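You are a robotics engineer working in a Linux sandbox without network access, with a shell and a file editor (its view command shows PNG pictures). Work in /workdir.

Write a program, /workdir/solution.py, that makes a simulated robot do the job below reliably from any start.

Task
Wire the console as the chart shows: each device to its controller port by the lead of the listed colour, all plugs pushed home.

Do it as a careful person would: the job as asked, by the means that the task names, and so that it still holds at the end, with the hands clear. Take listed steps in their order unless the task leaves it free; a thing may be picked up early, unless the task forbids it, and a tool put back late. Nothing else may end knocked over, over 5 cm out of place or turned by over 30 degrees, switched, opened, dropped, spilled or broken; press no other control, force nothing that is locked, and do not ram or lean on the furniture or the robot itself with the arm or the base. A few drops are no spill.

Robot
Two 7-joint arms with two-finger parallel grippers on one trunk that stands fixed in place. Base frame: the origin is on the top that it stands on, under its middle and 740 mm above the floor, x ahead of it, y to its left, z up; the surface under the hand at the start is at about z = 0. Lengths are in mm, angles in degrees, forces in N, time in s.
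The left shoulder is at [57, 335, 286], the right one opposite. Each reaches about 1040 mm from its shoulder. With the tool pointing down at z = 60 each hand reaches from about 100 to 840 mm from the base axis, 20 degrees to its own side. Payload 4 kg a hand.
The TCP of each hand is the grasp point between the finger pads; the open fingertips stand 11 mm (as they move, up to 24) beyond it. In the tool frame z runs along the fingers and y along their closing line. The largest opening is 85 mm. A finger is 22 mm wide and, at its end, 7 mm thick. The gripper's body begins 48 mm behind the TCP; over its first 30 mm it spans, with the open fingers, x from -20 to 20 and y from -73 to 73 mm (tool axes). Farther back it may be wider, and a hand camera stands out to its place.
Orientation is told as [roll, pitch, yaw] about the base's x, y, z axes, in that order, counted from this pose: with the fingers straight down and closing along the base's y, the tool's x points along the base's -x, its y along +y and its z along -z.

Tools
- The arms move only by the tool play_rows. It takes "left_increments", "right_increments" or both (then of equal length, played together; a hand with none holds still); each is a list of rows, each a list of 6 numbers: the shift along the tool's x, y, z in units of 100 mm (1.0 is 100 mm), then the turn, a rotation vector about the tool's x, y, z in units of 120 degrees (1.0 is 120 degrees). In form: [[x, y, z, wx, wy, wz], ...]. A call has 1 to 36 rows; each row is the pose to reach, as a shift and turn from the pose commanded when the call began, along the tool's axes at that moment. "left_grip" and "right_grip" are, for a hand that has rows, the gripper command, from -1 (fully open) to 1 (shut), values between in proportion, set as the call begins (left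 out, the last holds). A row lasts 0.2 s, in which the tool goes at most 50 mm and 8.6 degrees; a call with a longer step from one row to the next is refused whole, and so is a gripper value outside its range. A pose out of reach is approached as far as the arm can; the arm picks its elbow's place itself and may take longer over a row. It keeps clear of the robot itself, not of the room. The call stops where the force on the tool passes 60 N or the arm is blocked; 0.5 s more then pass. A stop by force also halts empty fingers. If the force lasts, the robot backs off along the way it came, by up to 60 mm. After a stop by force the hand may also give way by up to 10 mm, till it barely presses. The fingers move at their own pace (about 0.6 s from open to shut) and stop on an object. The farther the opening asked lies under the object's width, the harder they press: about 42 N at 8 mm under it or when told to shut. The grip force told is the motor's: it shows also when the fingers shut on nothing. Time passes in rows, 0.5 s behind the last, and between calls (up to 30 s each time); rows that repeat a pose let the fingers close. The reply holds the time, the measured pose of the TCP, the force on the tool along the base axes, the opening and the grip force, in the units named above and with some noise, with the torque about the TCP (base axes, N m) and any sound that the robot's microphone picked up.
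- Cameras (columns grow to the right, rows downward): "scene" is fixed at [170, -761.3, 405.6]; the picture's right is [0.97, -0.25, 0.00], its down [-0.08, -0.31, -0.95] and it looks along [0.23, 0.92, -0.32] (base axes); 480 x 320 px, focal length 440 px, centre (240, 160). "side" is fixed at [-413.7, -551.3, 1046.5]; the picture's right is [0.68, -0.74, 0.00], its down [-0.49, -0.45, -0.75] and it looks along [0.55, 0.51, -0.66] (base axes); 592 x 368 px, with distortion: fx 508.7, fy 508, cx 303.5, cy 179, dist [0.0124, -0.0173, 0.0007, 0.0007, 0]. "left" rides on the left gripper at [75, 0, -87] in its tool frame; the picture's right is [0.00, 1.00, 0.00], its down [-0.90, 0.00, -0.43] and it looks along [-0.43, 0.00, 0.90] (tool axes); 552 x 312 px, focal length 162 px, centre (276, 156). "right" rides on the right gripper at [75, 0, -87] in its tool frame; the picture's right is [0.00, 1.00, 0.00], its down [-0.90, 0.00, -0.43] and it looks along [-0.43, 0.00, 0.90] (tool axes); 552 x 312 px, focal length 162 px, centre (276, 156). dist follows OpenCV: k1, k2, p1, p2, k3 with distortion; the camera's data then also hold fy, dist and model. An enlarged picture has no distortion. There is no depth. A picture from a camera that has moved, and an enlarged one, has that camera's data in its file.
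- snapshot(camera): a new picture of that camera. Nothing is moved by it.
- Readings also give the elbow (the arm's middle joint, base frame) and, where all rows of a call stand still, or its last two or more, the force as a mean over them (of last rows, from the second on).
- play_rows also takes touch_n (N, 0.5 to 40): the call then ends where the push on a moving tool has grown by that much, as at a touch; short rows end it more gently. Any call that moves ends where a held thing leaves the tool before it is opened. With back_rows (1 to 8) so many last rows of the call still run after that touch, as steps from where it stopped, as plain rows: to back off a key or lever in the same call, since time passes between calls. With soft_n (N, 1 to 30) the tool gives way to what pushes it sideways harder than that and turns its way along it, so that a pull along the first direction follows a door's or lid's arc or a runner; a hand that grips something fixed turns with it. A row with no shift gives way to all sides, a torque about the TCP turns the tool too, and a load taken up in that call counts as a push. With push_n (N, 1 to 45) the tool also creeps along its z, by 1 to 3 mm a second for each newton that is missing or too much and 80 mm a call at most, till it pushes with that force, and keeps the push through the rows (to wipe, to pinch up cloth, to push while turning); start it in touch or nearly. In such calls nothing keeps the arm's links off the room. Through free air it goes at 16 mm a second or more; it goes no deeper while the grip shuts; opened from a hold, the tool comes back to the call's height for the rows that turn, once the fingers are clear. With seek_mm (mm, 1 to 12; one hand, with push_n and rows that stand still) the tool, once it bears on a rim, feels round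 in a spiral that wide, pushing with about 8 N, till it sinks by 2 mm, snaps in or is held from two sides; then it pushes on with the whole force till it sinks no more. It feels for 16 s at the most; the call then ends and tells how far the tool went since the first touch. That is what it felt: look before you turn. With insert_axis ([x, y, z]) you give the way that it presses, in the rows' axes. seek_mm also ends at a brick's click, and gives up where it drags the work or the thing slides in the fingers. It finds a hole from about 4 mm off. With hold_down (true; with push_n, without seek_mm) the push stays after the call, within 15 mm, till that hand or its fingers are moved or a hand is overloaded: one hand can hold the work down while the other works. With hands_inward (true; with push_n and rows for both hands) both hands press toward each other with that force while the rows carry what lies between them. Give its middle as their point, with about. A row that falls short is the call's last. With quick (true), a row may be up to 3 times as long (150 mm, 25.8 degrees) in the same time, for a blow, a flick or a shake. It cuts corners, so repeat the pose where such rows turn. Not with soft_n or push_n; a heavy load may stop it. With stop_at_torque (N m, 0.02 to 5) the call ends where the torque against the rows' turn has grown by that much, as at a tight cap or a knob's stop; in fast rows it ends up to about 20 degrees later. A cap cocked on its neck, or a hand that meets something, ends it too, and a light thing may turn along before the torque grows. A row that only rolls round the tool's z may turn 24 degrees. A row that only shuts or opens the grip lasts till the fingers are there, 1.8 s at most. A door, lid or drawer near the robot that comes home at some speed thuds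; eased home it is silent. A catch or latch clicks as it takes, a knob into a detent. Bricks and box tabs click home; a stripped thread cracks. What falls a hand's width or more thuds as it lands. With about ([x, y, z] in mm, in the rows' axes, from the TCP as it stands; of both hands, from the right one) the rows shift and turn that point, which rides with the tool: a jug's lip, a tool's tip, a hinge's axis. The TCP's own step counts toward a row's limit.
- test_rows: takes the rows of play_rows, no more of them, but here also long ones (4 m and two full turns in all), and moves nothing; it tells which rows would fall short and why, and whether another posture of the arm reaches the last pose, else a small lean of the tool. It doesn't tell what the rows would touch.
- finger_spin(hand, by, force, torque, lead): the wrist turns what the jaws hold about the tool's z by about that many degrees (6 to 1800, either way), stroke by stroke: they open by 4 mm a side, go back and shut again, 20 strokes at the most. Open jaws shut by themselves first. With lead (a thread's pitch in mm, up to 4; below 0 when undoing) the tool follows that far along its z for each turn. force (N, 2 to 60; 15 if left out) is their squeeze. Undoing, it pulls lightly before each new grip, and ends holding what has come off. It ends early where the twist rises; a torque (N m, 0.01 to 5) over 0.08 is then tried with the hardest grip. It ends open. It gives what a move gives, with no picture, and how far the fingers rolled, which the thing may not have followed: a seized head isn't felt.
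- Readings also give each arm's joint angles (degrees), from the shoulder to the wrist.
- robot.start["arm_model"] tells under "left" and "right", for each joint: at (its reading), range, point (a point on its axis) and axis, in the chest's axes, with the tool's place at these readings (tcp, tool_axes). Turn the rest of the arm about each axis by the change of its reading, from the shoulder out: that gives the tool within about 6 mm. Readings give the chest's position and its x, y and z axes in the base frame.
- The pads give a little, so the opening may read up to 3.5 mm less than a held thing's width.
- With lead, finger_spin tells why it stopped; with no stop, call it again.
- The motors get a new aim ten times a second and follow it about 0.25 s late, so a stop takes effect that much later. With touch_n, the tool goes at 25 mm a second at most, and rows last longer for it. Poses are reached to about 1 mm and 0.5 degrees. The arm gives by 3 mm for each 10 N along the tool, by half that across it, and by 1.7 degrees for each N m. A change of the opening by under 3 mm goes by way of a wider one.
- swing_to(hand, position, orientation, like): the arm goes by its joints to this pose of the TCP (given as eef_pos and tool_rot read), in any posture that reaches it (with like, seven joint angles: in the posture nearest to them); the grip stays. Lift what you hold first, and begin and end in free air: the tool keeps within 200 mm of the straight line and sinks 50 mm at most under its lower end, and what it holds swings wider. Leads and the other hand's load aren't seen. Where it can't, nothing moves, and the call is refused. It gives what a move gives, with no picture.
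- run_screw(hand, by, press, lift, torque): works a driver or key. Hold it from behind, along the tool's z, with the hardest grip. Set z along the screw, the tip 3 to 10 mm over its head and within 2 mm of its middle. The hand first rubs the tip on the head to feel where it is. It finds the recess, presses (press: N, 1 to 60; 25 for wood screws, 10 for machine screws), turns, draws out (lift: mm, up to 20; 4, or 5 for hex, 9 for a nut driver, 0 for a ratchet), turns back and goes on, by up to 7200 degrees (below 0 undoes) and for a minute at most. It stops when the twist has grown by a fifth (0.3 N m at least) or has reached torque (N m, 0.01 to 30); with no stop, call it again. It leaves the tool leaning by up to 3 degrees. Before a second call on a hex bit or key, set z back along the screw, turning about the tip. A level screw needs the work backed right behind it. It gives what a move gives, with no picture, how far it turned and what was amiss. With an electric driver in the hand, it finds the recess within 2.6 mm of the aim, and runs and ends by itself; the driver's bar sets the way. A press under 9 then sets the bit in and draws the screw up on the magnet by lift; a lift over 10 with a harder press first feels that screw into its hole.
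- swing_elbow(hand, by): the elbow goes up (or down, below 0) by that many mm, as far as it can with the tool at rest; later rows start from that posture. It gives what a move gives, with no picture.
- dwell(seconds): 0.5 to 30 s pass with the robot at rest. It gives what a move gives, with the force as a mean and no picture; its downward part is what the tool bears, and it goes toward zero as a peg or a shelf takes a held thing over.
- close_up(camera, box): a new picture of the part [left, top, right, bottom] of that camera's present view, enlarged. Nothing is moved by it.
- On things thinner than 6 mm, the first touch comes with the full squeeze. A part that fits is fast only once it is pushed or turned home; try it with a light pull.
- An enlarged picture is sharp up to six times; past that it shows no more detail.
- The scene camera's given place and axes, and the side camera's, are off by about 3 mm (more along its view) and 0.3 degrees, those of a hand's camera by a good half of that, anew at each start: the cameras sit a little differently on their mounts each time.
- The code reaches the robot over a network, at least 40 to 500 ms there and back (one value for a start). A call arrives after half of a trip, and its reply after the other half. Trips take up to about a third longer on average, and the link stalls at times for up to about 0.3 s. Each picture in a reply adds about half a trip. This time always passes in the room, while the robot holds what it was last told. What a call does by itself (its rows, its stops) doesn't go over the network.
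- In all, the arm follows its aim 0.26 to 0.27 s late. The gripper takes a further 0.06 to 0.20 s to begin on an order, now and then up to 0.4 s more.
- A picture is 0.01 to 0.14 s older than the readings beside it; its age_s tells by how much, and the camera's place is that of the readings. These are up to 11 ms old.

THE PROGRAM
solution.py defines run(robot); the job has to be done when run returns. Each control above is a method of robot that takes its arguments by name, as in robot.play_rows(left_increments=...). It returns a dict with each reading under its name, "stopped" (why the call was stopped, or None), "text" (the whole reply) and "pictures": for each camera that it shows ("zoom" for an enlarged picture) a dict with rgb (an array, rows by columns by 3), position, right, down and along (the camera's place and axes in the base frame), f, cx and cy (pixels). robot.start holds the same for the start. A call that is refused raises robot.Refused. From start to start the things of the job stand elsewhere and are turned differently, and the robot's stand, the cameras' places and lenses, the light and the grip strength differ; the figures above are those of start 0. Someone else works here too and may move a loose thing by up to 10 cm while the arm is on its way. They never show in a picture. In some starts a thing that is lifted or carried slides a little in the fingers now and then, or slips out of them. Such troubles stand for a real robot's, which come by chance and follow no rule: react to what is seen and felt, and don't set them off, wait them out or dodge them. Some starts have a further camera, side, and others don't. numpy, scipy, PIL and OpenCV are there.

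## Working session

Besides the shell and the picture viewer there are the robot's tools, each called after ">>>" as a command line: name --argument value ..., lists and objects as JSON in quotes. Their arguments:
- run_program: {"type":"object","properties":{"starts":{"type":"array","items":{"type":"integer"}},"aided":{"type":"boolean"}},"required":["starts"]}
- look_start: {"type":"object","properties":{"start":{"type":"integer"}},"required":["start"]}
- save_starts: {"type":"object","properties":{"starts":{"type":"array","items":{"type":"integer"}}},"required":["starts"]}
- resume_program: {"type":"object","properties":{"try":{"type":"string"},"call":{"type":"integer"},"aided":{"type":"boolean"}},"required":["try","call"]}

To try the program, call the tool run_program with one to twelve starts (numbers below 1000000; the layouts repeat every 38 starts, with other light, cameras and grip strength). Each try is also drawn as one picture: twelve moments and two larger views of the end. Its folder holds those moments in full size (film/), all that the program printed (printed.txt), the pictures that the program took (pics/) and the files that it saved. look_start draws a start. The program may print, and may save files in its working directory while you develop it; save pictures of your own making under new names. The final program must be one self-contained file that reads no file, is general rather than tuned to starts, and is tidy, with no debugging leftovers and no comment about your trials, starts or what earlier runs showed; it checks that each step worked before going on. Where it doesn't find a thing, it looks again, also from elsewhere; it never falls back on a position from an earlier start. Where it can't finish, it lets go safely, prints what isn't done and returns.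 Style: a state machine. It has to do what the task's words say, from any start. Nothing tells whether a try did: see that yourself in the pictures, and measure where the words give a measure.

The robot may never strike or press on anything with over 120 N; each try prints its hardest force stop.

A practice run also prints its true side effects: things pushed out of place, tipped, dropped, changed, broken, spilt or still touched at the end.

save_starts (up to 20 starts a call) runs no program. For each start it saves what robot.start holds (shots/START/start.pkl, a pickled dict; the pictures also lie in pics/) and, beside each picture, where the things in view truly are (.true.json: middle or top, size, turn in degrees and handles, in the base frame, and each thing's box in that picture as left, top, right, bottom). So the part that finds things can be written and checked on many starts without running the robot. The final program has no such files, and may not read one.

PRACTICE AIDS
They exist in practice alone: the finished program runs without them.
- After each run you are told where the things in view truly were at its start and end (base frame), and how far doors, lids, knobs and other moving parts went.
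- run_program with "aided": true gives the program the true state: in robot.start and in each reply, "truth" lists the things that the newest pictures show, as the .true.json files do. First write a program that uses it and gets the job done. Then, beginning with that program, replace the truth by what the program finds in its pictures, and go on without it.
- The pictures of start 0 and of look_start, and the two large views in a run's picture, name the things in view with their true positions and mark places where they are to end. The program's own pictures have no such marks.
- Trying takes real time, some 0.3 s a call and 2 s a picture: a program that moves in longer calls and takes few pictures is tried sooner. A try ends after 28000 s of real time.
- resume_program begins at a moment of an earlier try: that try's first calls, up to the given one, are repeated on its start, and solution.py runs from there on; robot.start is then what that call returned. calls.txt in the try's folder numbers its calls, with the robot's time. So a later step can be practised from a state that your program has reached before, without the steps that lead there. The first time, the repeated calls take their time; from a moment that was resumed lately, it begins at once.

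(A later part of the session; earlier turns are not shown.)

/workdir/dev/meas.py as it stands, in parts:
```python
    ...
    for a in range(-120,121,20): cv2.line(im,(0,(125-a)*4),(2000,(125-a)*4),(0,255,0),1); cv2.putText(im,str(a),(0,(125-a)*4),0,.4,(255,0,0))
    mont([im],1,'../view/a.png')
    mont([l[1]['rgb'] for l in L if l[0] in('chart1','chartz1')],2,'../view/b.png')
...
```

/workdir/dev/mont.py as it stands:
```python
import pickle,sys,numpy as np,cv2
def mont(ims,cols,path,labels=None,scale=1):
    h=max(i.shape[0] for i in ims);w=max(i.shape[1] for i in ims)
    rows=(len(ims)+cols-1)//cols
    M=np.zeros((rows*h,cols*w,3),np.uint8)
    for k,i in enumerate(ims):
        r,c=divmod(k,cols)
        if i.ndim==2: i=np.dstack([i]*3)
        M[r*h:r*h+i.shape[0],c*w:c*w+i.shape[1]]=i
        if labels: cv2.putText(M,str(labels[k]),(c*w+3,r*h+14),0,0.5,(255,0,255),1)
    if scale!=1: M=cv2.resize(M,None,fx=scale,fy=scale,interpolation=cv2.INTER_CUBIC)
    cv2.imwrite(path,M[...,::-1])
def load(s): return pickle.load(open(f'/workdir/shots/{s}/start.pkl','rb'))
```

```bash
cd /workdir; cat > dev/base.py <<'E'
import pickle, time
import numpy as np, cv2
from scipy.spatial.transform import Rotation as Rot
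R0=np.diag([-1.,1,-1]); UP=np.array([0,0,1.])
def rot_of(rpy): return Rot.from_euler('xyz',rpy,degrees=True).as_matrix()@R0
def rpy_of(R): return Rot.from_matrix(R@R0).as_euler('xyz',degrees=True)
def Rz(a): return Rot.from_euler('z',a,degrees=True).as_matrix()
def Ry(a): return Rot.from_euler('y',a,degrees=True).as_matrix()
def Rx(a): return Rot.from_euler('x',a,degrees=True).as_matrix()
def unit(v): v=np.asarray(v,float); return v/np.linalg.norm(v)
def proj(c,P):
    d=np.asarray(P,float)-c['position']; z=d@c['along']
    return np.stack([c['cx']+c['f']*(d@c['right'])/z,c['cy']+c['f']*(d@c['down'])/z],-1)
def frame(x,z): return np.column_stack([x,np.cross(z,x),z])
class B:
    def __init__(s,robot):
        s.r=robot; s.last=robot.start; s.log=[]; s.cams=dict(robot.start.get('pictures',{}))
        s.cmd={h:s.pose(h) for h in('left','right')}
    def pose(s,h): return np.array(s.last[h+'_eef_pos']),rot_of(s.last[h+'_tool_rot'])
    def take(s,o):
        if 'left_eef_pos' in o: s.last=o
        for k,v in o.get('pictures',{}).items():
            if k!='zoom': s.cams[k]=v
        return o
    def show(s,h,o,tag):
        extra=[l for l in o['text'].split('\n') if not l.startswith(('time_s','left_','right_','chest','left joints','right joints'))]
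        print(tag,h,o[h+'_eef_pos'],o[h+'_tool_rot'],'F',o[h+'_force'],'w',o[h+'_grip_width'],o[h+'_finger_force'],'q',np.round(o[h+'_joint angles']).astype(int).tolist(),o['stopped'],extra,'t',o['time_s'])
    def move(s,h,p,R=None,grip=None,step=45,hold=0,tag='',**kw):
        p0,Rc=s.cmd[h]
        if R is None: R=Rc
        d=Rc.T@(np.array(p)-p0); w=Rot.from_matrix(Rc.T@R).as_rotvec(degrees=True)
        n=int(max(1,np.ceil(np.linalg.norm(d)/step),np.ceil(np.linalg.norm(w)/8)))
        rows=[[float(x) for x in np.r_[d/100,w/120]*(i+1)/n] for i in range(n)]
        rows+=[rows[-1]]*hold
        a={h+'_increments':rows}
        if grip is not None: a[h+'_grip']=grip
        t=time.time()
        o=s.take(s.r.play_rows(**a,**kw))
        s.show(h,o,f'{tag} {np.round(p,1)} real {time.time()-t:.1f}')
        if o['stopped'] or kw.get('push_n') or 'out of reach' in o['text']: s.cmd[h]=s.pose(h)
        else: s.cmd[h]=(np.array(p,float),R)
        return o
    def swing(s,h,p,R,like=None):
        kw={} if like is None else dict(like=[float(x) for x in like])
        o=s.take(s.r.swing_to(hand=h,position=[float(x) for x in p],orientation=[float(x) for x in rpy_of(R)],**kw))
        s.show(h,o,'swing'); s.cmd[h]=(np.array(p,float),R)
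    def zoom(s,cam,P,half,name):
        c=s.cams[cam]
        if cam in('left','right'):
            p,R=s.pose(cam); c=dict(c); c['position']=p+R@np.array([75,0,-87.]); c['right']=R[:,1]; c['down']=R@np.array([-.9031,0,-.4294]); c['along']=R@np.array([-.4294,0,.9031])
        u,v=proj(c,P); H,W=c['rgb'].shape[:2]
        hw=half; hh=half*H/W
        u=np.clip(u,hw,W-hw); v=np.clip(v,hh,H-hh)
        o=s.r.close_up(camera=cam,box=[float(u-hw),float(v-hh),float(u+hw),float(v+hh)])
        z=o['pictures']['zoom']; s.truth=o.get('truth')
        s.log.append((name,z,{k:v for k,v in s.last.items() if k!='pictures'},o.get('truth')))
        return z
    def snap(s,cam,name):
        o=s.take(s.r.snapshot(camera=cam)); z=o['pictures'][cam]; s.truth=o.get('truth')
        s.log.append((name,z,{k:v for k,v in s.last.items() if k!='pictures'},o.get('truth')))
        return o
    def save(s): pickle.dump(s.log,open('log.pkl','wb'))
PORT={n:(u,-40) for n,u in zip('IN1 IN2 IN3 IN4 OUT1 OUT2 OUT3 OUT4'.split(),(-133.5,-96.5,-59.5,-22.5,22.5,59.5,96.5,133.5))}
PORT.update({n:(u,40) for n,u in zip('START GUARD CUBE LAMP BUZZ'.split(),(-124,-62,0,62,124))})
E
cat > dev/exp1.py <<'E'
TH=np.radians(35)
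def plugs(T,col):
    P=[np.array(t['centre']) for t in T if t['name']==col+' plug']
    K=np.array([t for t in T if t['name']==col+' lead'][0]['corners'])
    out=[]
    for p in P:
        k=K[np.argmin(np.linalg.norm(K-p,axis=1))]; a=p-k; a[2]=0; out.append((p,unit(a)))
    return out
def pick(b,h,c,a):
    R=frame(a*np.sin(TH)+UP*np.cos(TH),a*np.cos(TH)-UP*np.sin(TH))
    corner=c+a*(11.5-17); corner[2]=1.2
    p=corner-R@[-11,0,24]
    b.move(h,p+[0,0,120],R,grip=0.38)
    b.move(h,p+[0,0,25],R)
    b.zoom(h,c,60,'pre')
    b.move(h,p,R,touch_n=6,tag='down')
    b.move(h,b.cmd[h][0],grip=1,hold=3,tag='shut')
    pm,Rm=b.pose(h)
    tip=c+25.5*a; tip[2]=6.5
    tip=Rm.T@(tip-pm); tip[1]=0; ax=Rm.T@a; ax[1]=0
    print('tip',tip,ax)
    b.zoom(h,c,60,'held')
    b.move(h,p+[0,0,130])
    b.zoom(h,b.pose(h)[0]+Rm@(tip-20*ax),60,'lifted')
    return tip,unit(ax)
def insert(b,h,S,az,tip,ax,C):
    n=np.array([np.cos(np.radians(az)),np.sin(np.radians(az)),0])
    side=np.array([ax[2],0,-ax[0]])
    R=frame(n,-UP)@frame(side,ax).T
    b.move(h,S+[0,0,110]-R@tip,R)
    b.zoom('side',C+[0,100,0],200,'carry')
    b.move(h,S+[0,0,8]-R@tip,R)
    b.zoom(h,S+[0,0,20],60,'hover')
    b.move(h,S+[0,0,-16]-R@tip,R,step=4,touch_n=4,tag='touch')
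    print('tip at',b.pose(h)[0]+b.pose(h)[1]@tip-S)
    b.zoom(h,S+[0,0,20],60,'touch')
    o=b.move(h,b.cmd[h][0],hold=2,push_n=20,seek_mm=5,insert_axis=[float(x) for x in ax],tag='seek')
    print('tip at',b.pose(h)[0]+b.pose(h)[1]@tip-S)
    b.zoom(h,S+[0,0,20],60,'seated')
    b.move(h,b.cmd[h][0],grip=0.42,hold=2,tag='open')
    b.move(h,b.cmd[h][0]-R[:,2]*40)
    b.zoom(h,S+[0,0,20],60,'left')
    b.move(h,b.cmd[h][0]-R[:,2]*100+[0,0,60])
    b.zoom('side',C+[0,100,0],200,'after')
    b.zoom('scene',C+[0,100,0],160,'after2')
def run(robot):
    b=B(robot); T=robot.start['truth']
    C=np.array([353,117,48.]); RC=Rz(-81)
    S=lambda n:C+RC@[*PORT[n],0]
    b.move('right',[375,-330,346])
    c,a=plugs(T,'green')[0]
    tip,ax=pick(b,'left',c,a)
    insert(b,'left',S('START'),-110,tip,ax,C)
    b.move('left',[400,400,250],Rz(90)@R0)
    b.snap('left','look')
    print([t for t in b.truth if 'green' in t['name']])
    b.save()
E
cat dev/base.py dev/exp1.py > solution.py
cat > dev/showlog.py <<'E'
import sys
from mont import *
L=pickle.load(open(f'/workdir/runs/{sys.argv[1]}/log.pkl','rb'))
names=sys.argv[2].split(',') if len(sys.argv)>2 and sys.argv[2] else None
L=[l for l in L if names is None or l[0] in names]
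mont([cv2.resize(l[1]['rgb'],(552,int(552*l[1]['rgb'].shape[0]/l[1]['rgb'].shape[1]))) for l in L],3,'/workdir/view/a.png',[l[0] for l in L])
E
```

```text
(no output)
```

>>> run_program --starts '[6]' --aided true

```text
start 6: the program ran to its end; ended at 42 s after 25 calls; force stops 0; side effects: none; picture: runs/006_start6/film.png
truly, at the start (base frame, mm): green lead middle [449.0, 473.0, 2.0]; green plug middle [437.0, 354.0, 7.0], turned -133.0 degrees; green plug middle [472.0, 356.0, 7.0], turned -2.0 degrees; yellow lead middle [172.0, 493.0, 2.0]; yellow plug middle [178.0, 374.0, 7.0], turned 3.0 degrees; yellow plug middle [213.0, 381.0, 7.0], turned -23.0 degrees; blue lead middle [530.0, 507.0, 2.0]; blue plug middle [528.0, 387.0, 7.0], turned -169.0 degrees; blue plug middle [562.0, 392.0, 7.0], turned 0.0 degrees; white lead middle [385.0, 507.0, 2.0]; white plug middle [369.0, 389.0, 7.0], turned -136.0 degrees; white plug middle [403.0, 390.0, 7.0], turned -4.0 degrees; red lead middle [281.0, 484.0, 2.0]; red plug middle [295.0, 365.0, 7.0], turned -141.0 degrees; red plug middle [329.0, 375.0, 7.0], turned 12.0 degrees; wiring console middle [353.0, 117.0, 32.0], turned -81.0 degrees
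truly, at the end (base frame, mm): green lead middle [371.0, 425.0, 5.0]; green plug middle [389.0, 310.0, 7.0], turned 167.0 degrees; green plug middle [475.0, 345.0, 7.0], turned 143.0 degrees; yellow lead middle [172.0, 493.0, 2.0]; yellow plug middle [178.0, 374.0, 7.0], turned 3.0 degrees; yellow plug middle [213.0, 381.0, 7.0], turned -23.0 degrees; blue lead middle [530.0, 507.0, 2.0]; blue plug middle [528.0, 387.0, 7.0], turned -169.0 degrees; blue plug middle [562.0, 392.0, 7.0], turned 0.0 degrees; white lead middle [385.0, 507.0, 2.0]; white plug middle [369.0, 389.0, 7.0], turned -170.0 degrees; white plug middle [404.0, 390.0, 7.0], turned -62.0 degrees; red lead middle [281.0, 484.0, 2.0]; red plug middle [295.0, 365.0, 7.0], turned -103.0 degrees; red plug middle [329.0, 375.0, 7.0], turned 11.0 degrees; wiring console middle [353.0, 117.0, 32.0], turned -81.0 degrees
] [-5.0, 2.7, 78.1] F [0.5, 0.0, 0.0] w 13.0 24.8 q [50, 82, 128, 125, -65, 117, -175] None ['left hand out of reach, approached as far as the arm can: row 1 (row 1: joint 6, 7 at its end (1 is at the shoulder); short by 8.0 mm and 4.0 degrees)'] t 20.1
touch [367.1 229.2  75.8] real 2.5 left [390.4, 288.1, 148.7] [-4.8, 0.0, 77.6] F [-0.3, 0.2, -1.1] w 13.0 24.3 q [51, 85, 129, 126, -65, 118, -176] None ['left hand out of reach, approached as far as the arm can: row 3 (row 3: joint 6, 7 at its end (1 is at the shoulder); short by 5.0 mm and 2.0 degrees)'] t 21.8
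tip at [18.80364054 31.30431445 54.80352259]
seek [390.4 288.1 148.7] real 15.5 left [388.8, 284.7, 142.3] [-4.8, 0.0, 77.6] F [0.4, 0.3, -0.1] w 13.0 24.7 q [52, 86, 129, 127, -66, 117, -176] None ['left hand out of reach, approached as far as the arm can: row 3 (row 3: joint 6, 7 at its end (1 is at the shoulder); short by 0.0 mm and 0.0 degrees)'] t 34.8
tip at [17.20364054 27.90431445 48.40352259]
open [388.8 284.7 142.3] real 3.7 left [388.7, 284.7, 142.1] [-5.0, 0.1, 77.2] F [0.6, -0.6, 1.1] w 24.7 0.0 q [52, 86, 129, 128, -66, 117, -175] None [] t 37.1
 [381.  263.3 175.2] real 0.9 left [388.7, 284.7, 142.2] [-5.0, 0.1, 77.2] F [-1.1, 0.0, 0.8] w 24.7 0.1 q [52, 86, 129, 128, -66, 117, -175] None ['left hand out of reach, approached as far as the arm can: row 1 (row 1: joint 6, 7 at its end (1 is at the shoulder); short by 41.0 mm and 0.0 degrees)'] t 38.0
 [369.2 231.2 284.4] real 1.0 left [386.3, 281.6, 151.5] [-5.2, 0.1, 77.1] F [-0.6, 0.3, -1.5] w 24.7 0.2 q [52, 84, 130, 127, -64, 117, -175] None ['left hand out of reach, approached as far as the arm can: row 1 (row 1: joint 6, 7 at its end (1 is at the shoulder); short by 28.0 mm and 0.0 degrees)'] t 39.3
 [400 400 250] real 1.6 left [393.4, 365.3, 219.0] [-2.0, 0.0, 85.5] F [0.3, 0.4, 0.8] w 24.7 0.0 q [39, 75, 131, 116, -57, 117, -175] None ['left hand out of reach, approached as far as the arm can: row 3 (row 3: joint 6, 7 at its end (1 is at the shoulder); short by 9.0 mm and 1.0 degrees)'] t 41.5
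[{'name': 'green lead', 'centre': [371.0, 425.0, 5.0], 'corners': [[323.0, 483.0, 2.0], [381.0, 332.0, 9.0], [458.0, 360.0, 8.0], [345.0, 503.0, 2.0]], 'top_z': 11.0}, {'name': 'green plug', 'centre': [389.0, 310.0, 7.0], 'size': [13.0, 13.0, 51.0], 'yaw': 167.0, 'tilt': 86, 'foot_top_z': [-2.0, 17.0]}, {'name': 'green plug', 'centre': [475.0, 345.0, 7.0], 'size': [13.0, 13.0, 51.0], 'yaw': 143.0, 'tilt': 88, 'foot_top_z': [0.0, 14.0]}]
```

```bash
cd /workdir; cut -c1-260 runs/006_start6/printed.txt | head -12; cd dev; python3 showlog.py 006_start6 pre,held,lifted,carry,hover,after
```

```text
 [ 375 -330  346] real 4.2 right [375.3, -330.1, 345.5] [0.0, 0.0, 0.0] F [0.0, 0.4, 0.2] w 85.1 0.1 q [-68, 28, -101, 97, 28, 89, 145] None [] t 5.5
 [436.2 372.8 144. ] real 3.0 left [442.9, 389.4, 159.5] [-6.8, 49.8, 78.0] F [0.6, 0.6, -0.1] w 26.2 0.0 q [0, 61, 68, 97, -63, 117, -176] None ['left hand out of reach, approached as far as the arm can: row 13 (row 13: joint 6, 7 at its end (1 is at the shou
 [436.2 372.8  49. ] real 1.1 left [435.4, 372.8, 48.6] [-0.3, 55.4, 92.1] F [-0.1, -0.1, 0.3] w 26.2 0.0 q [-6, 72, 56, 102, -71, 110, -175] None [] t 10.4
down [436.2 372.8  24. ] real 1.3 left [435.9, 372.3, 24.1] [-0.4, 55.3, 92.0] F [0.1, 0.1, 0.1] w 26.2 0.0 q [-8, 73, 52, 102, -72, 105, -175] None [] t 12.5
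shut [436.2 372.8  24. ] real 2.3 left [435.8, 372.3, 24.1] [-0.4, 55.3, 92.0] F [-0.1, -0.2, 0.9] w 13.0 24.5 q [-8, 73, 52, 102, -72, 105, -175] None [] t 14.4
tip [10.4818735   0.         46.05800933] [0.56926661 0.         0.82215238]
 [436.2 372.8 154. ] real 3.1 left [434.0, 373.1, 109.4] [-0.9, 55.0, 91.5] F [-0.3, -0.5, -0.3] w 13.0 25.1 q [-2, 68, 66, 104, -68, 117, -175] None ['left hand out of reach, approached as far as the arm can: row 3 (row 3: joint 6, 7 at its end (1 is at the s
 [367.1 229.2 201.8] real 5.3 left [397.4, 293.9, 160.3] [-5.2, 6.1, 79.0] F [0.6, -0.3, -0.2] w 13.0 24.9 q [47, 79, 125, 124, -65, 118, -175] None ['left hand out of reach, approached as far as the arm can: row 7 (row 7: joint 6, 7 at its end (1 is at the sh
 [367.1 229.2  99.8] real 1.9 left [393.7, 290.5, 155.3] [-5.0, 2.7, 78.1] F [0.5, 0.0, 0.0] w 13.0 24.8 q [50, 82, 128, 125, -65, 117, -175] None ['left hand out of reach, approached as far as the arm can: row 1 (row 1: joint 6, 7 at its end (1 is at the shou
touch [367.1 229.2  75.8] real 2.5 left [390.4, 288.1, 148.7] [-4.8, 0.0, 77.6] F [-0.3, 0.2, -1.1] w 13.0 24.3 q [51, 85, 129, 126, -65, 118, -176] None ['left hand out of reach, approached as far as the arm can: row 3 (row 3: joint 6, 7 at its end (1 is at t
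tip at [18.80364054 31.30431445 54.80352259]
seek [390.4 288.1 148.7] real 15.5 left [388.8, 284.7, 142.3] [-4.8, 0.0, 77.6] F [0.4, 0.3, -0.1] w 13.0 24.7 q [52, 86, 129, 127, -66, 117, -176] None ['left hand out of reach, approached as far as the arm can: row 3 (row 3: joint 6, 7 at its end (1 is at th
```

View /workdir/view/a.png

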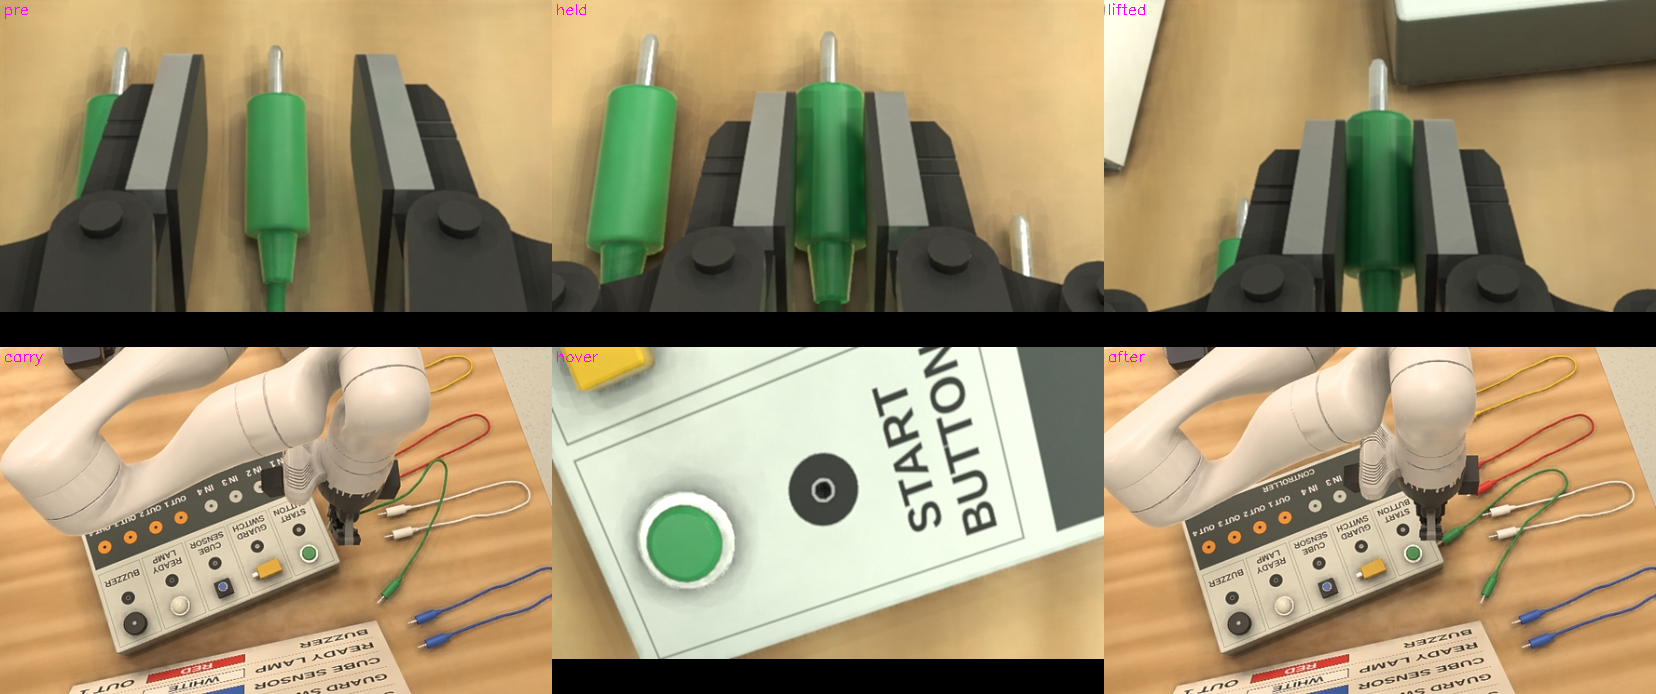

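```bash
cd /workdir/dev; cat > kin.py <<'E'
from base import *
class Arm:
    def __init__(s,start,hand):
        m=start['arm_model'][hand]; s.hand=hand
        o=np.array(start['chest position']); C=np.array(start['chest axes']).T
        q=np.radians(m['at']);P=np.array(m['point'])@C.T+o;A=np.array(m['axis'])@C.T;T=C@np.array(m['tcp'])+o;R=C@np.array(m['tool_axes']).T
        A/=np.linalg.norm(A,axis=1)[:,None]
        for j in range(7):
            Q=Rot.from_rotvec(-q[j]*A[j]).as_matrix()
            P[j+1:]=P[j]+(P[j+1:]-P[j])@Q.T;A[j+1:]=A[j+1:]@Q.T
            T=P[j]+Q@(T-P[j]);R=Q@R
        s.P,s.A,s.T,s.R=P,A,T,Rot.from_matrix(R).as_matrix()
        s.lo,s.hi=np.array(m['range']).T
        s.sign=np.round(A[np.arange(7),[2,1,2,1,2,1,2]])
        s.S=np.array([P[0,0],P[0,1],P[1,2]]); s.l1=P[3,2]-P[1,2]; s.l2=P[5,2]-P[3,2]; s.l3=T[2]-P[5,2]
        K=np.zeros((7,3,3)); K[:,2,1],K[:,0,2],K[:,1,0]=A.T; s.K=K-K.transpose(0,2,1); s.K2=s.K@s.K
    def fk(s,q):
        q=np.radians(np.atleast_2d(q)); n=len(q)
        R=np.broadcast_to(np.eye(3),(n,3,3)); p=np.broadcast_to(s.P[0],(n,3)); pts=[];ax=[]
        nxt=np.vstack([s.P[1:],s.T])-s.P
        for j in range(7):
            pts.append(p); ax.append(R@s.A[j])
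            R=R@(np.eye(3)+np.sin(q[:,j,None,None])*s.K[j]+(1-np.cos(q[:,j,None,None]))*s.K2[j])
            p=p+R@nxt[j]
        return p,R@s.R,np.stack(pts,1),np.stack(ax,1)
    def refine(s,q,p,R,steps=3):
        q=np.array(np.atleast_2d(q),float)
        for _ in range(steps):
            t,M,pts,ax=s.fk(q)
            e=np.hstack([(p-t)/300,Rot.from_matrix(R@M.transpose(0,2,1)).as_rotvec()])
            J=np.concatenate([np.cross(ax,t[:,None]-pts)/300,ax],2)
            q+=np.degrees((J@np.linalg.solve(J.transpose(0,2,1)@J+1e-4*np.eye(6),e[...,None]))[...,0])
        return q
    def postures(s,p,R,swivel=np.arange(-100,101,10)):
        d=p-R[:,2]*s.l3-s.S; r=np.linalg.norm(d)
        if not abs(s.l1-s.l2)+50<r<s.l1+s.l2-5: return np.zeros((0,7))
        n=d/r; a=(s.l1**2-s.l2**2+r*r)/(2*r); h=np.sqrt(s.l1**2-a*a)
        e1=unit(UP-n*n[2]); e2=np.cross(n,e1); ps=np.radians(swivel)[:,None]
        z3=(a*n+h*(np.cos(ps)*e1+np.sin(ps)*e2))/s.l1; z5=(d-s.l1*z3)/s.l2
        y=np.cross(z3,z5); y/=np.linalg.norm(y,axis=1)[:,None]
        F3=np.stack([np.cross(y,z3),y,z3],2); F5=np.stack([np.cross(y,z5),y,z5],2)
        sh=Rot.from_matrix(F3).as_euler('ZYZ',degrees=True)
        wr=Rot.from_matrix(F5.transpose(0,2,1)@R@s.R.T).as_euler('ZYZ',degrees=True)
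        el=np.degrees(np.arccos((z3*z5).sum(1)))[:,None]
        flip=lambda e:e*[1,-1,1]+[180,0,180]
        q=np.vstack([np.hstack([a,el,b]) for a in(sh,flip(sh)) for b in(wr,flip(wr))])*s.sign
        q=(q+180)%360-180
        q=q[s.margin(q)>-3]
        if len(q): q=s.refine(q,p,R)
        return q
    def margin(s,q): return np.minimum(q-s.lo,s.hi-q).min(-1)
TH=np.radians(35)
def pick_pose(c,a,TH=TH):
    R=frame(a*np.sin(TH)+UP*np.cos(TH),a*np.cos(TH)-UP*np.sin(TH))
    corner=c+a*(11.5-17); corner[2]=1.2
    return corner-R@[-11,0,24],R
def ins_pose(S,az,TH=TH):
    n=np.array([np.cos(np.radians(az)),np.sin(np.radians(az)),0]); ax=np.array([np.sin(TH),0,np.cos(TH)]); side=np.array([ax[2],0,-ax[0]])
    R=frame(n,-UP)@frame(side,ax).T
    return S-R@[10.5,0,46],R
E
cat > feas.py <<'E'
from kin import *
from mont import *
import warnings; warnings.simplefilter('ignore')
d=load(6); A={h:Arm(d,h) for h in('left','right')}
print(A['left'].fk([-8, 73, 52, 102, -72, 105, -175])[0], A['right'].fk([175.4, -27.6, 95.1, 115.2, 57.6, 68.9, 75.3])[0])
def best(arm,p,R):
    q=arm.postures(p,R)
    if not len(q): return -1,None
    t,M,pts,ax=arm.fk(q)
    m=arm.margin(q)
    m[(pts[:,3,2]<200)|(np.linalg.norm(t-p,axis=1)>2)]=-1
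    for k in(0,.25,.5,.75,1):
        x=p-R[:,2]*309*k
        if np.linalg.norm(x[:2]-arm.S[:2])<140 and x[2]<380: m[:]=-1
    return m.max(),q[m.argmax()]
for thd in (35,45):
 for h in A:
  S=44
  im=np.full((21*S,14*S,3),255,np.uint8)
  for i,x in enumerate(range(100,660,40)):
    for j,y in enumerate(range(500,-340,-40)):
        for az in range(0,360,15):
            a=np.array([np.cos(np.radians(az)),np.sin(np.radians(az)),0])
            m,q=best(A[h],*pick_pose(np.array([x,y,6.5]),a,np.radians(thd)))
            if m>5:
                c=(i*S+S//2,j*S+S//2); cv2.line(im,c,(int(c[0]+a[0]*20),int(c[1]-a[1]*20)),(0,160,0) if m>15 else (255,0,0),1)
        if i==0: cv2.putText(im,str(y),(0,j*S+10),0,.35,(0,0,255))
        if j==0: cv2.putText(im,str(x),(i*S+12,20),0,.35,(0,0,255))
  cv2.imwrite(f'../view/f_{h}{thd}.png',im[...,::-1])
mont([cv2.imread(f'../view/f_{n}.png')[...,::-1] for n in('left35','left45','right35')],3,'../view/a.png')
E
time python3 feas.py
```

```text
[[433.16752601 376.64231579  20.60190788]] [[358.86666142 -43.82890018 254.01414385]]
real	1m5.538s
user	1m5.524s
sys	0m0.168s
```

View /workdir/view/a.png

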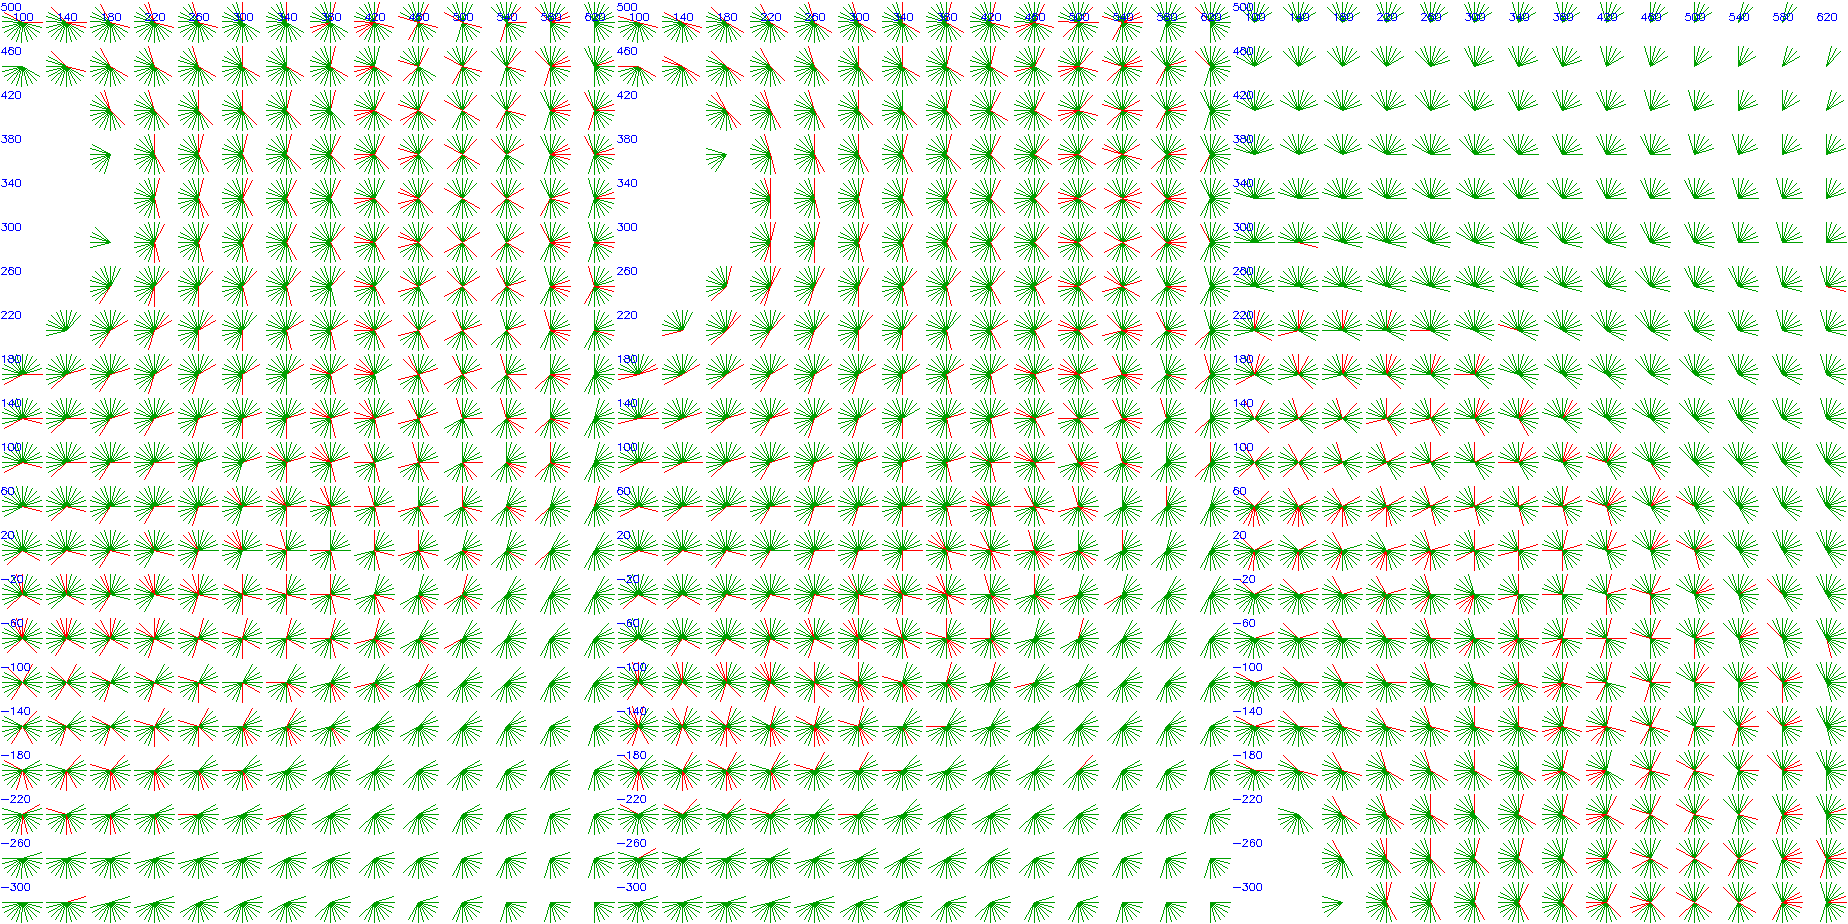

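```bash
cd /workdir; cat > dev/exp2.py <<'E'
import warnings; warnings.simplefilter('ignore')
def plugs(T,col):
    P=[np.array(t['centre']) for t in T if t['name']==col+' plug']
    K=np.array([t for t in T if t['name']==col+' lead'][0]['corners'])
    out=[]
    for p in P:
        k=K[np.argmin(np.linalg.norm(K-p,axis=1))]; a=p-k; a[2]=0; out.append((p,unit(a)))
    return out
def quick_dir(z,c,col):
    S=2;u,v=np.meshgrid(np.arange(-40,40,.5),np.arange(-40,40,.5))
    q=proj(z,np.dstack([c[0]+u,c[1]+v,u*0+c[2]])).astype(np.float32)
    im=cv2.remap(z['rgb'],q[...,0],q[...,1],1).astype(float)+1; ch=im/im.sum(2,keepdims=True)
    m=np.linalg.norm(ch-np.median(ch[76:84,76:84],axis=(0,1)),axis=2)<0.06
    best=[]
    for az in np.radians(np.arange(0,360,2)):
        s=u*np.cos(az)+v*np.sin(az); t=np.abs(-u*np.sin(az)+v*np.cos(az))
        T=((s>-16.5)&(s<11.5)&(t<6.5))|((s>-35)&(s<0)&(t<2.5)); O=(s>-16)&(s<25)&(t<11)&~T
        best.append((m[T].mean()-m[O].mean(),az))
    sc,az=max(best); print('dir',sc,np.degrees(az)); return np.array([np.cos(az),np.sin(az),0])
def go(b,h,p,R,pref=0):
    arm=b.arm[h]; q0=np.array(b.last[h+'_joint angles']); Q=arm.postures(p,R)
    t,M,pts,ax=arm.fk(Q); ok=(pts[:,3,2]>330)&(np.linalg.norm(t-p,axis=1)<2)
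    Q=Q[ok]; cost=np.linalg.norm(Q-q0,axis=1)+15*np.maximum(0,20-arm.margin(Q)); g=Q[cost.argmin()]
    n=int(np.ceil(np.abs(g-q0).max()/45)); p0=arm.fk(q0)[0][0]
    print('goal',np.round(g),n)
    for i in range(1,n+1):
        q=q0+(g-q0)*i/n; t,M,_,_=arm.fk(q); want=p0+(p-p0)*i/n+UP*30*np.sin(np.pi*i/n)
        for _ in range(4):
            t,M,pts,ax=arm.fk(q); J=np.cross(ax,t[:,None]-pts)[0]; w=np.clip(np.minimum(q-arm.lo,arm.hi-q)/40,0,1)[:,None]
            q=q+np.degrees((w*J)@np.linalg.solve(J.T@(w*J),want-t[0]))
        t,M,_,_=arm.fk(q); t0=time.time()
        try: b.swing(h,t[0],M[0],q); print('   like',np.round(q),'real',round(time.time()-t0,1),'fk err',np.round(arm.fk(b.last[h+'_joint angles'])[0][0]-b.pose(h)[0],1))
        except b.r.Refused as e: print('refused',e,np.round(q))
def pick(b,h,c,a):
    p,R=pick_pose(c,a)
    go(b,h,p+[0,0,70],R)
    b.move(h,p+[0,0,20],R,grip=0.38)
    b.move(h,p,R,touch_n=6,tag='down')
    b.move(h,b.cmd[h][0],grip=1,tag='shut')
    pm,Rm=b.pose(h)
    tip=c+25.5*a; tip[2]=6.5
    tip=Rm.T@(tip-pm); tip[1]=0; ax=Rm.T@a; ax[1]=0
    b.zoom(h,c,60,'held')
    b.move(h,p+[0,0,90])
    return tip,unit(ax)
def insert(b,h,S,az,tip,ax,C):
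    n=np.array([np.cos(np.radians(az)),np.sin(np.radians(az)),0])
    side=np.array([ax[2],0,-ax[0]])
    R=frame(n,-UP)@frame(side,ax).T
    go(b,h,S+[0,0,70]-R@tip,R)
    b.zoom('side',C+[0,100,0],200,'carry')
    b.move(h,S+[0,0,8]-R@tip,R)
    b.zoom(h,S+[0,0,20],60,'hover')
    b.move(h,S+[0,0,-16]-R@tip,R,step=4,touch_n=4,tag='touch')
    print('tip at',b.pose(h)[0]+b.pose(h)[1]@tip-S)
    b.zoom(h,S+[0,0,20],60,'touch')
    o=b.move(h,b.cmd[h][0],hold=2,push_n=20,seek_mm=5,insert_axis=[float(x) for x in ax],tag='seek')
    print('tip at',b.pose(h)[0]+b.pose(h)[1]@tip-S)
    b.zoom(h,S+[0,0,20],60,'seated')
    b.move(h,b.cmd[h][0],grip=0.42,tag='open')
    b.move(h,b.cmd[h][0]-R[:,2]*40)
    b.zoom(h,S+[0,0,20],60,'left')
    b.move(h,b.cmd[h][0]-R[:,2]*100+[0,0,60])
    b.zoom('side',C+[0,100,0],200,'after')
    b.zoom('scene',C+[0,100,0],160,'after2')
    print([t for t in b.truth if 'green' in t['name']])
def run(robot):
    b=B(robot); T=robot.start['truth']; b.arm={h:Arm(robot.start,h) for h in('left','right')}
    C=np.array([353,117,50.]); RC=Rz(-81)
    S=lambda n:C+RC@[*PORT[n],0]
    b.move('right',[330,-400,446])
    (c,a),(c2,a2)=plugs(T,'green')
    tip,ax=pick(b,'left',c,a)
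    insert(b,'left',S('START'),-70,tip,ax,C)
    go(b,'left',np.array([450,380,220.]),Rz(0)@R0)
    z=b.zoom('left',c2,150,'look')
    P=[np.array(t['centre']) for t in b.truth if t['name']=='green plug']; c=min(P,key=lambda p:p[2])
    tip,ax=pick(b,'left',c,quick_dir(z,c,'green'))
    insert(b,'left',S('IN2'),-120,tip,ax,C)
    b.save()
E
cat dev/base.py > solution.py; grep -v '^from base' dev/kin.py >> solution.py; cat dev/exp2.py >> solution.py
```

```text
(no output)
```

>>> run_program --starts '[6]' --aided true

```text
start 6: the program crashed; ended at 55 s after 31 calls; force stops 0; side effects: none; picture: runs/007_start6/film.png
truly, at the start (base frame, mm): green lead middle [449.0, 473.0, 2.0]; green plug middle [437.0, 354.0, 7.0], turned -133.0 degrees; green plug middle [472.0, 356.0, 7.0], turned -2.0 degrees; yellow lead middle [172.0, 493.0, 2.0]; yellow plug middle [178.0, 374.0, 7.0], turned 3.0 degrees; yellow plug middle [213.0, 381.0, 7.0], turned -23.0 degrees; blue lead middle [530.0, 507.0, 2.0]; blue plug middle [528.0, 387.0, 7.0], turned -169.0 degrees; blue plug middle [562.0, 392.0, 7.0], turned 0.0 degrees; white lead middle [385.0, 507.0, 2.0]; white plug middle [369.0, 389.0, 7.0], turned -136.0 degrees; white plug middle [403.0, 390.0, 7.0], turned -4.0 degrees; red lead middle [281.0, 484.0, 2.0]; red plug middle [295.0, 365.0, 7.0], turned -141.0 degrees; red plug middle [329.0, 375.0, 7.0], turned 12.0 degrees; wiring console middle [353.0, 117.0, 32.0], turned -81.0 degrees
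truly, at the end (base frame, mm): green lead middle [346.0, 327.0, 43.0]; green plug middle [374.0, 246.0, 58.0], turned 113.0 degrees; green plug middle [480.0, 337.0, 7.0], turned -99.0 degrees; yellow lead middle [172.0, 493.0, 2.0]; yellow plug middle [178.0, 374.0, 7.0], turned 3.0 degrees; yellow plug middle [213.0, 381.0, 7.0], turned -23.0 degrees; blue lead middle [530.0, 507.0, 2.0]; blue plug middle [528.0, 387.0, 7.0], turned -169.0 degrees; blue plug middle [562.0, 392.0, 7.0], turned 0.0 degrees; white lead middle [385.0, 507.0, 2.0]; white plug middle [369.0, 389.0, 7.0], turned -136.0 degrees; white plug middle [403.0, 390.0, 7.0], turned -4.0 degrees; red lead middle [281.0, 484.0, 2.0]; red plug middle [295.0, 365.0, 7.0], turned -141.0 degrees; red plug middle [329.0, 375.0, 7.0], turned 12.0 degrees; wiring chart middle [605.0, 109.0, 133.0], turned -92.0 degrees
w 24.9 0.1 q [76, 76, 78, 99, 145, -81, -100] None [] t 39.9
 [388.3 207.  104. ] real 0.8 left [389.0, 207.0, 104.8] [0.5, -42.0, 109.9] F [0.0, -0.2, 0.7] w 24.9 0.2 q [77, 74, 80, 94, 148, -86, -101] None [] t 40.8
 [407.9 153.  245.8] real 1.6 left [407.3, 153.3, 247.0] [0.4, -41.9, 109.9] F [0.0, 0.1, -0.6] w 24.9 0.1 q [76, 64, 86, 75, 157, -106, -104] None [] t 42.7
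[{'name': 'green lead', 'centre': [346.0, 327.0, 43.0], 'corners': [[273.0, 350.0, 33.0], [374.0, 246.0, 81.0], [457.0, 341.0, 7.0], [285.0, 362.0, 17.0]], 'top_z': 104.0}, {'name': 'green plug', 'centre': [374.0, 246.0, 58.0], 'size': [13.0, 13.0, 51.0], 'yaw': 113.0, 'tilt': 0, 'foot_top_z': [32.0, 83.0]}, {'name': 'green plug', 'centre': [480.0, 337.0, 7.0], 'size': [13.0, 13.0, 51.0], 'yaw': -99.0, 'tilt': 90, 'foot_top_z': [-3.0, 16.0]}]
goal [ 39.  26.  66. 105. 154. -66.  36.] 4
swing left [417.8, 210.3, 261.4] [20.0, -21.5, 77.6] F [-0.5, -0.6, 0.5] w 24.9 0.0 q [69, 50, 82, 84, 157, -98, -69] None [] t 46.1
   like [ 69.  51.  82.  84. 157. -98. -69.] real 2.1 fk err [-0.1 -0.2 -0.1]
swing left [427.8, 266.5, 263.4] [17.1, -1.6, 53.2] F [-0.4, 0.3, 0.3] w 24.9 0.1 q [60, 39, 77, 91, 157, -90, -34] None [] t 48.8
   like [ 60.  39.  78.  91. 156. -90. -34.] real 2.6 fk err [ 0.1  0.7 -0.1]
swing left [438.7, 323.0, 247.8] [5.8, 5.3, 27.1] F [-0.3, 0.3, 0.2] w 24.9 0.2 q [49, 30, 71, 98, 156, -79, 0] None [] t 51.5
   like [ 49.  31.  72.  98. 155. -79.   1.] real 2.5 fk err [ 0.2  0.5 -0.3]
swing left [450.5, 380.3, 219.7] [0.0, 0.2, 0.2] F [0.0, 0.0, 0.0] w 24.9 0.0 q [38, 26, 64, 105, 155, -66, 34] None [] t 54.2
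   like [ 39.  26.  66. 105. 154. -66.  36.] real 2.5 fk err [-0.1  0.  -0.2]
dir 0.683612714945218 348.0
Traceback (most recent call last):
  File "solution.py", line 201, in run
    tip,ax=pick(b,'left',c,quick_dir(z,c,'green'))
           ~~~~^^^^^^^^^^^^^^^^^^^^^^^^^^^^^^^^^^^
  File "solution.py", line 159, in pick
    go(b,h,p+[0,0,70],R)
    ~~^^^^^^^^^^^^^^^^^^
  File "solution.py", line 146, in go
    Q=Q[ok]; cost=np.linalg.norm(Q-q0,axis=1)+15*np.maximum(0,20-arm.margin(Q)); g=Q[cost.argmin()]
                                                                                     ~~~~~~~~~~~^^
ValueError: attempt to get argmin of an empty sequence
```

```bash
cd /workdir; R=$(ls runs | tail -1); cut -c1-330 runs/$R/printed.txt; cd dev; python3 showlog.py $R carry,hover,touch,seated,left,after,after2,look
```

```text
 [ 330 -400  446] real 2.1 right [329.5, -399.8, 445.6] [0.1, 0.0, 0.0] F [0.0, 0.5, 0.2] w 85.1 0.1 q [66, -16, 59, 87, 14, 101, 175] None [] t 3.2
goal [-39.  51.   0. 102. 137. -73. -23.] 4
swing left [492.1, 489.3, 265.9] [12.7, 16.5, -63.3] F [0.6, 0.6, -0.1] w 85.1 0.1 q [10, 18, 23, 98, 14, 58, -110] None [] t 5.8
   like [  10.   18.   23.   98.   14.   58. -111.] real 1.9 fk err [-0.1 -0.2 -0.2]
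swing left [473.2, 450.0, 224.6] [12.0, 38.6, -144.6] F [0.4, -0.1, -0.1] w 85.1 0.1 q [2, 4, 19, 137, 60, -2, -74] None [] t 9.8
   like [ -2.   4.  16. 137.  66.  -1. -81.] real 2.9 fk err [-0.  -0.1  0.1]
swing left [454.8, 411.3, 165.5] [10.7, 40.2, 161.2] F [-1.2, -0.7, 0.4] w 85.1 0.0 q [-32, 22, 12, 131, 106, -47, -52] None [] t 13.0
   like [-33.  22.  11. 131. 106. -47. -52.] real 2.5 fk err [-0.3  0.1 -0.4]
swing left [435.7, 372.7, 93.9] [0.1, 55.0, 92.7] F [0.5, -0.1, -0.2] w 85.1 0.0 q [-38, 51, 2, 102, 136, -74, -22] None [] t 15.4
   like [-39.  51.   0. 102. 137. -73. -23.] real 2.5 fk err [ 0.2 -0.1 -0.2]
 [436.2 372.8  44. ] real 1.5 left [435.6, 372.1, 43.5] [0.1, 54.9, 92.3] F [-0.4, -0.5, 0.4] w 26.1 0.1 q [-38, 57, 2, 101, 134, -70, -18] None [] t 17.2
down [436.2 372.8  24. ] real 1.6 left [435.4, 371.7, 23.7] [0.1, 55.0, 92.3] F [0.6, 0.1, -0.3] w 26.1 0.0 q [-39, 60, 0, 100, 135, -68, -17] None [] t 18.7
shut [436.2 372.8  24. ] real 1.8 left [435.9, 372.5, 23.6] [0.1, 54.9, 92.3] F [-0.7, 0.5, 0.2] w 12.7 24.6 q [-39, 60, 0, 100, 135, -68, -17] None [] t 20.1
 [436.2 372.8 114. ] real 3.1 left [435.9, 373.3, 113.5] [0.1, 54.8, 92.3] F [-0.2, -0.9, 0.0] w 12.7 24.6 q [-38, 48, 2, 102, 136, -76, -24] None [] t 21.6
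goal [ 79.  64.  87. 101. 151. -84. -95.] 3
swing left [417.4, 324.6, 156.6] [23.2, 31.7, 103.2] F [-1.1, 0.3, -0.9] w 12.7 24.8 q [-1, 39, 31, 99, 142, -86, -48] None [] t 24.2
   like [ -1.  39.  32. 100. 141. -85. -47.] real 5.6 fk err [-0.6  0.2 -0. ]
swing left [398.3, 277.7, 173.4] [23.9, -2.3, 101.7] F [0.7, -0.1, -0.8] w 12.7 24.9 q [42, 43, 63, 98, 149, -88, -72] None [] t 27.1
   like [ 42.  43.  64.  98. 148. -88. -71.] real 6.0 fk err [-0.1  0.3 -0.3]
swing left [379.0, 230.2, 164.0] [0.0, -35.1, 110.0] F [-0.1, 0.8, -0.8] w 12.7 25.1 q [78, 64, 86, 101, 151, -84, -95] None [] t 29.7
   like [ 79.  64.  87. 101. 151. -84. -95.] real 6.3 fk err [ 0.5 -0.4 -0.2]
 [379.  229.7 102. ] real 3.2 left [379.2, 230.6, 101.9] [0.0, -35.1, 110.0] F [0.1, -0.8, -1.0] w 12.7 25.3 q [77, 69, 81, 104, 145, -78, -95] None [] t 31.1
touch [379.  229.7  78. ] real 5.3 left [379.4, 229.8, 84.5] [0.0, -35.0, 110.0] F [0.6, -1.3, -2.6] w 12.7 24.3 q [77, 71, 80, 104, 143, -77, -95] stopped in row 6 (left hand): the force on the tool changed by as much as was asked; the commanded pose now lies on the row's line, as far along as the tool got ["stopped in row 6 (l
tip at [ 0.4682361   0.06536627 -9.55836882]
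seek [379.4 229.8  84.5] real 10.5 left [380.4, 228.6, 71.3] [0.5, -42.1, 109.9] F [0.5, 0.0, 0.1] w 12.7 24.7 q [76, 76, 78, 99, 145, -81, -100] stopped in row 3 (left hand): it sank and bears again, or is held from two sides; the commanded pose is now the measured one ['the left tool went since the first touch: [1.0, -1.4, -10
tip at [ -0.68886164   3.73597099 -20.31520102]
open [380.4 228.6  71.3] real 1.3 left [380.4, 228.6, 71.2] [0.6, -42.1, 109.9] F [-0.5, -0.4, -0.5] w 24.9 0.1 q [76, 76, 78, 99, 145, -81, -100] None [] t 39.9
 [388.3 207.  104. ] real 0.8 left [389.0, 207.0, 104.8] [0.5, -42.0, 109.9] F [0.0, -0.2, 0.7] w 24.9 0.2 q [77, 74, 80, 94, 148, -86, -101] None [] t 40.8
 [407.9 153.  245.8] real 1.6 left [407.3, 153.3, 247.0] [0.4, -41.9, 109.9] F [0.0, 0.1, -0.6] w 24.9 0.1 q [76, 64, 86, 75, 157, -106, -104] None [] t 42.7
[{'name': 'green lead', 'centre': [346.0, 327.0, 43.0], 'corners': [[273.0, 350.0, 33.0], [374.0, 246.0, 81.0], [457.0, 341.0, 7.0], [285.0, 362.0, 17.0]], 'top_z': 104.0}, {'name': 'green plug', 'centre': [374.0, 246.0, 58.0], 'size': [13.0, 13.0, 51.0], 'yaw': 113.0, 'tilt': 0, 'foot_top_z': [32.0, 83.0]}, {'name': 'green plug
goal [ 39.  26.  66. 105. 154. -66.  36.] 4
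swing left [417.8, 210.3, 261.4] [20.0, -21.5, 77.6] F [-0.5, -0.6, 0.5] w 24.9 0.0 q [69, 50, 82, 84, 157, -98, -69] None [] t 46.1
   like [ 69.  51.  82.  84. 157. -98. -69.] real 2.1 fk err [-0.1 -0.2 -0.1]
swing left [427.8, 266.5, 263.4] [17.1, -1.6, 53.2] F [-0.4, 0.3, 0.3] w 24.9 0.1 q [60, 39, 77, 91, 157, -90, -34] None [] t 48.8
   like [ 60.  39.  78.  91. 156. -90. -34.] real 2.6 fk err [ 0.1  0.7 -0.1]
swing left [438.7, 323.0, 247.8] [5.8, 5.3, 27.1] F [-0.3, 0.3, 0.2] w 24.9 0.2 q [49, 30, 71, 98, 156, -79, 0] None [] t 51.5
   like [ 49.  31.  72.  98. 155. -79.   1.] real 2.5 fk err [ 0.2  0.5 -0.3]
swing left [450.5, 380.3, 219.7] [0.0, 0.2, 0.2] F [0.0, 0.0, 0.0] w 24.9 0.0 q [38, 26, 64, 105, 155, -66, 34] None [] t 54.2
   like [ 39.  26.  66. 105. 154. -66.  36.] real 2.5 fk err [-0.1  0.  -0.2]
dir 0.683612714945218 348.0
Traceback (most recent call last):
  File "solution.py", line 201, in run
    tip,ax=pick(b,'left',c,quick_dir(z,c,'green'))
           ~~~~^^^^^^^^^^^^^^^^^^^^^^^^^^^^^^^^^^^
  File "solution.py", line 159, in pick
    go(b,h,p+[0,0,70],R)
    ~~^^^^^^^^^^^^^^^^^^
  File "solution.py", line 146, in go
    Q=Q[ok]; cost=np.linalg.norm(Q-q0,axis=1)+15*np.maximum(0,20-arm.margin(Q)); g=Q[cost.argmin()]
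                                                                                     ~~~~~~~~~~~^^
ValueError: attempt to get argmin of an empty sequenceTraceback (most recent call last):
  File "/workdir/dev/showlog.py", line 3, in <module>
    L=pickle.load(open(f'/workdir/runs/{sys.argv[1]}/log.pkl','rb'))
                  ~~~~^^^^^^^^^^^^^^^^^^^^^^^^^^^^^^^^^^^^^^^^^^^^^
FileNotFoundError: [Errno 2] No such file or directory: '/workdir/runs/007_start6/log.pkl'
```

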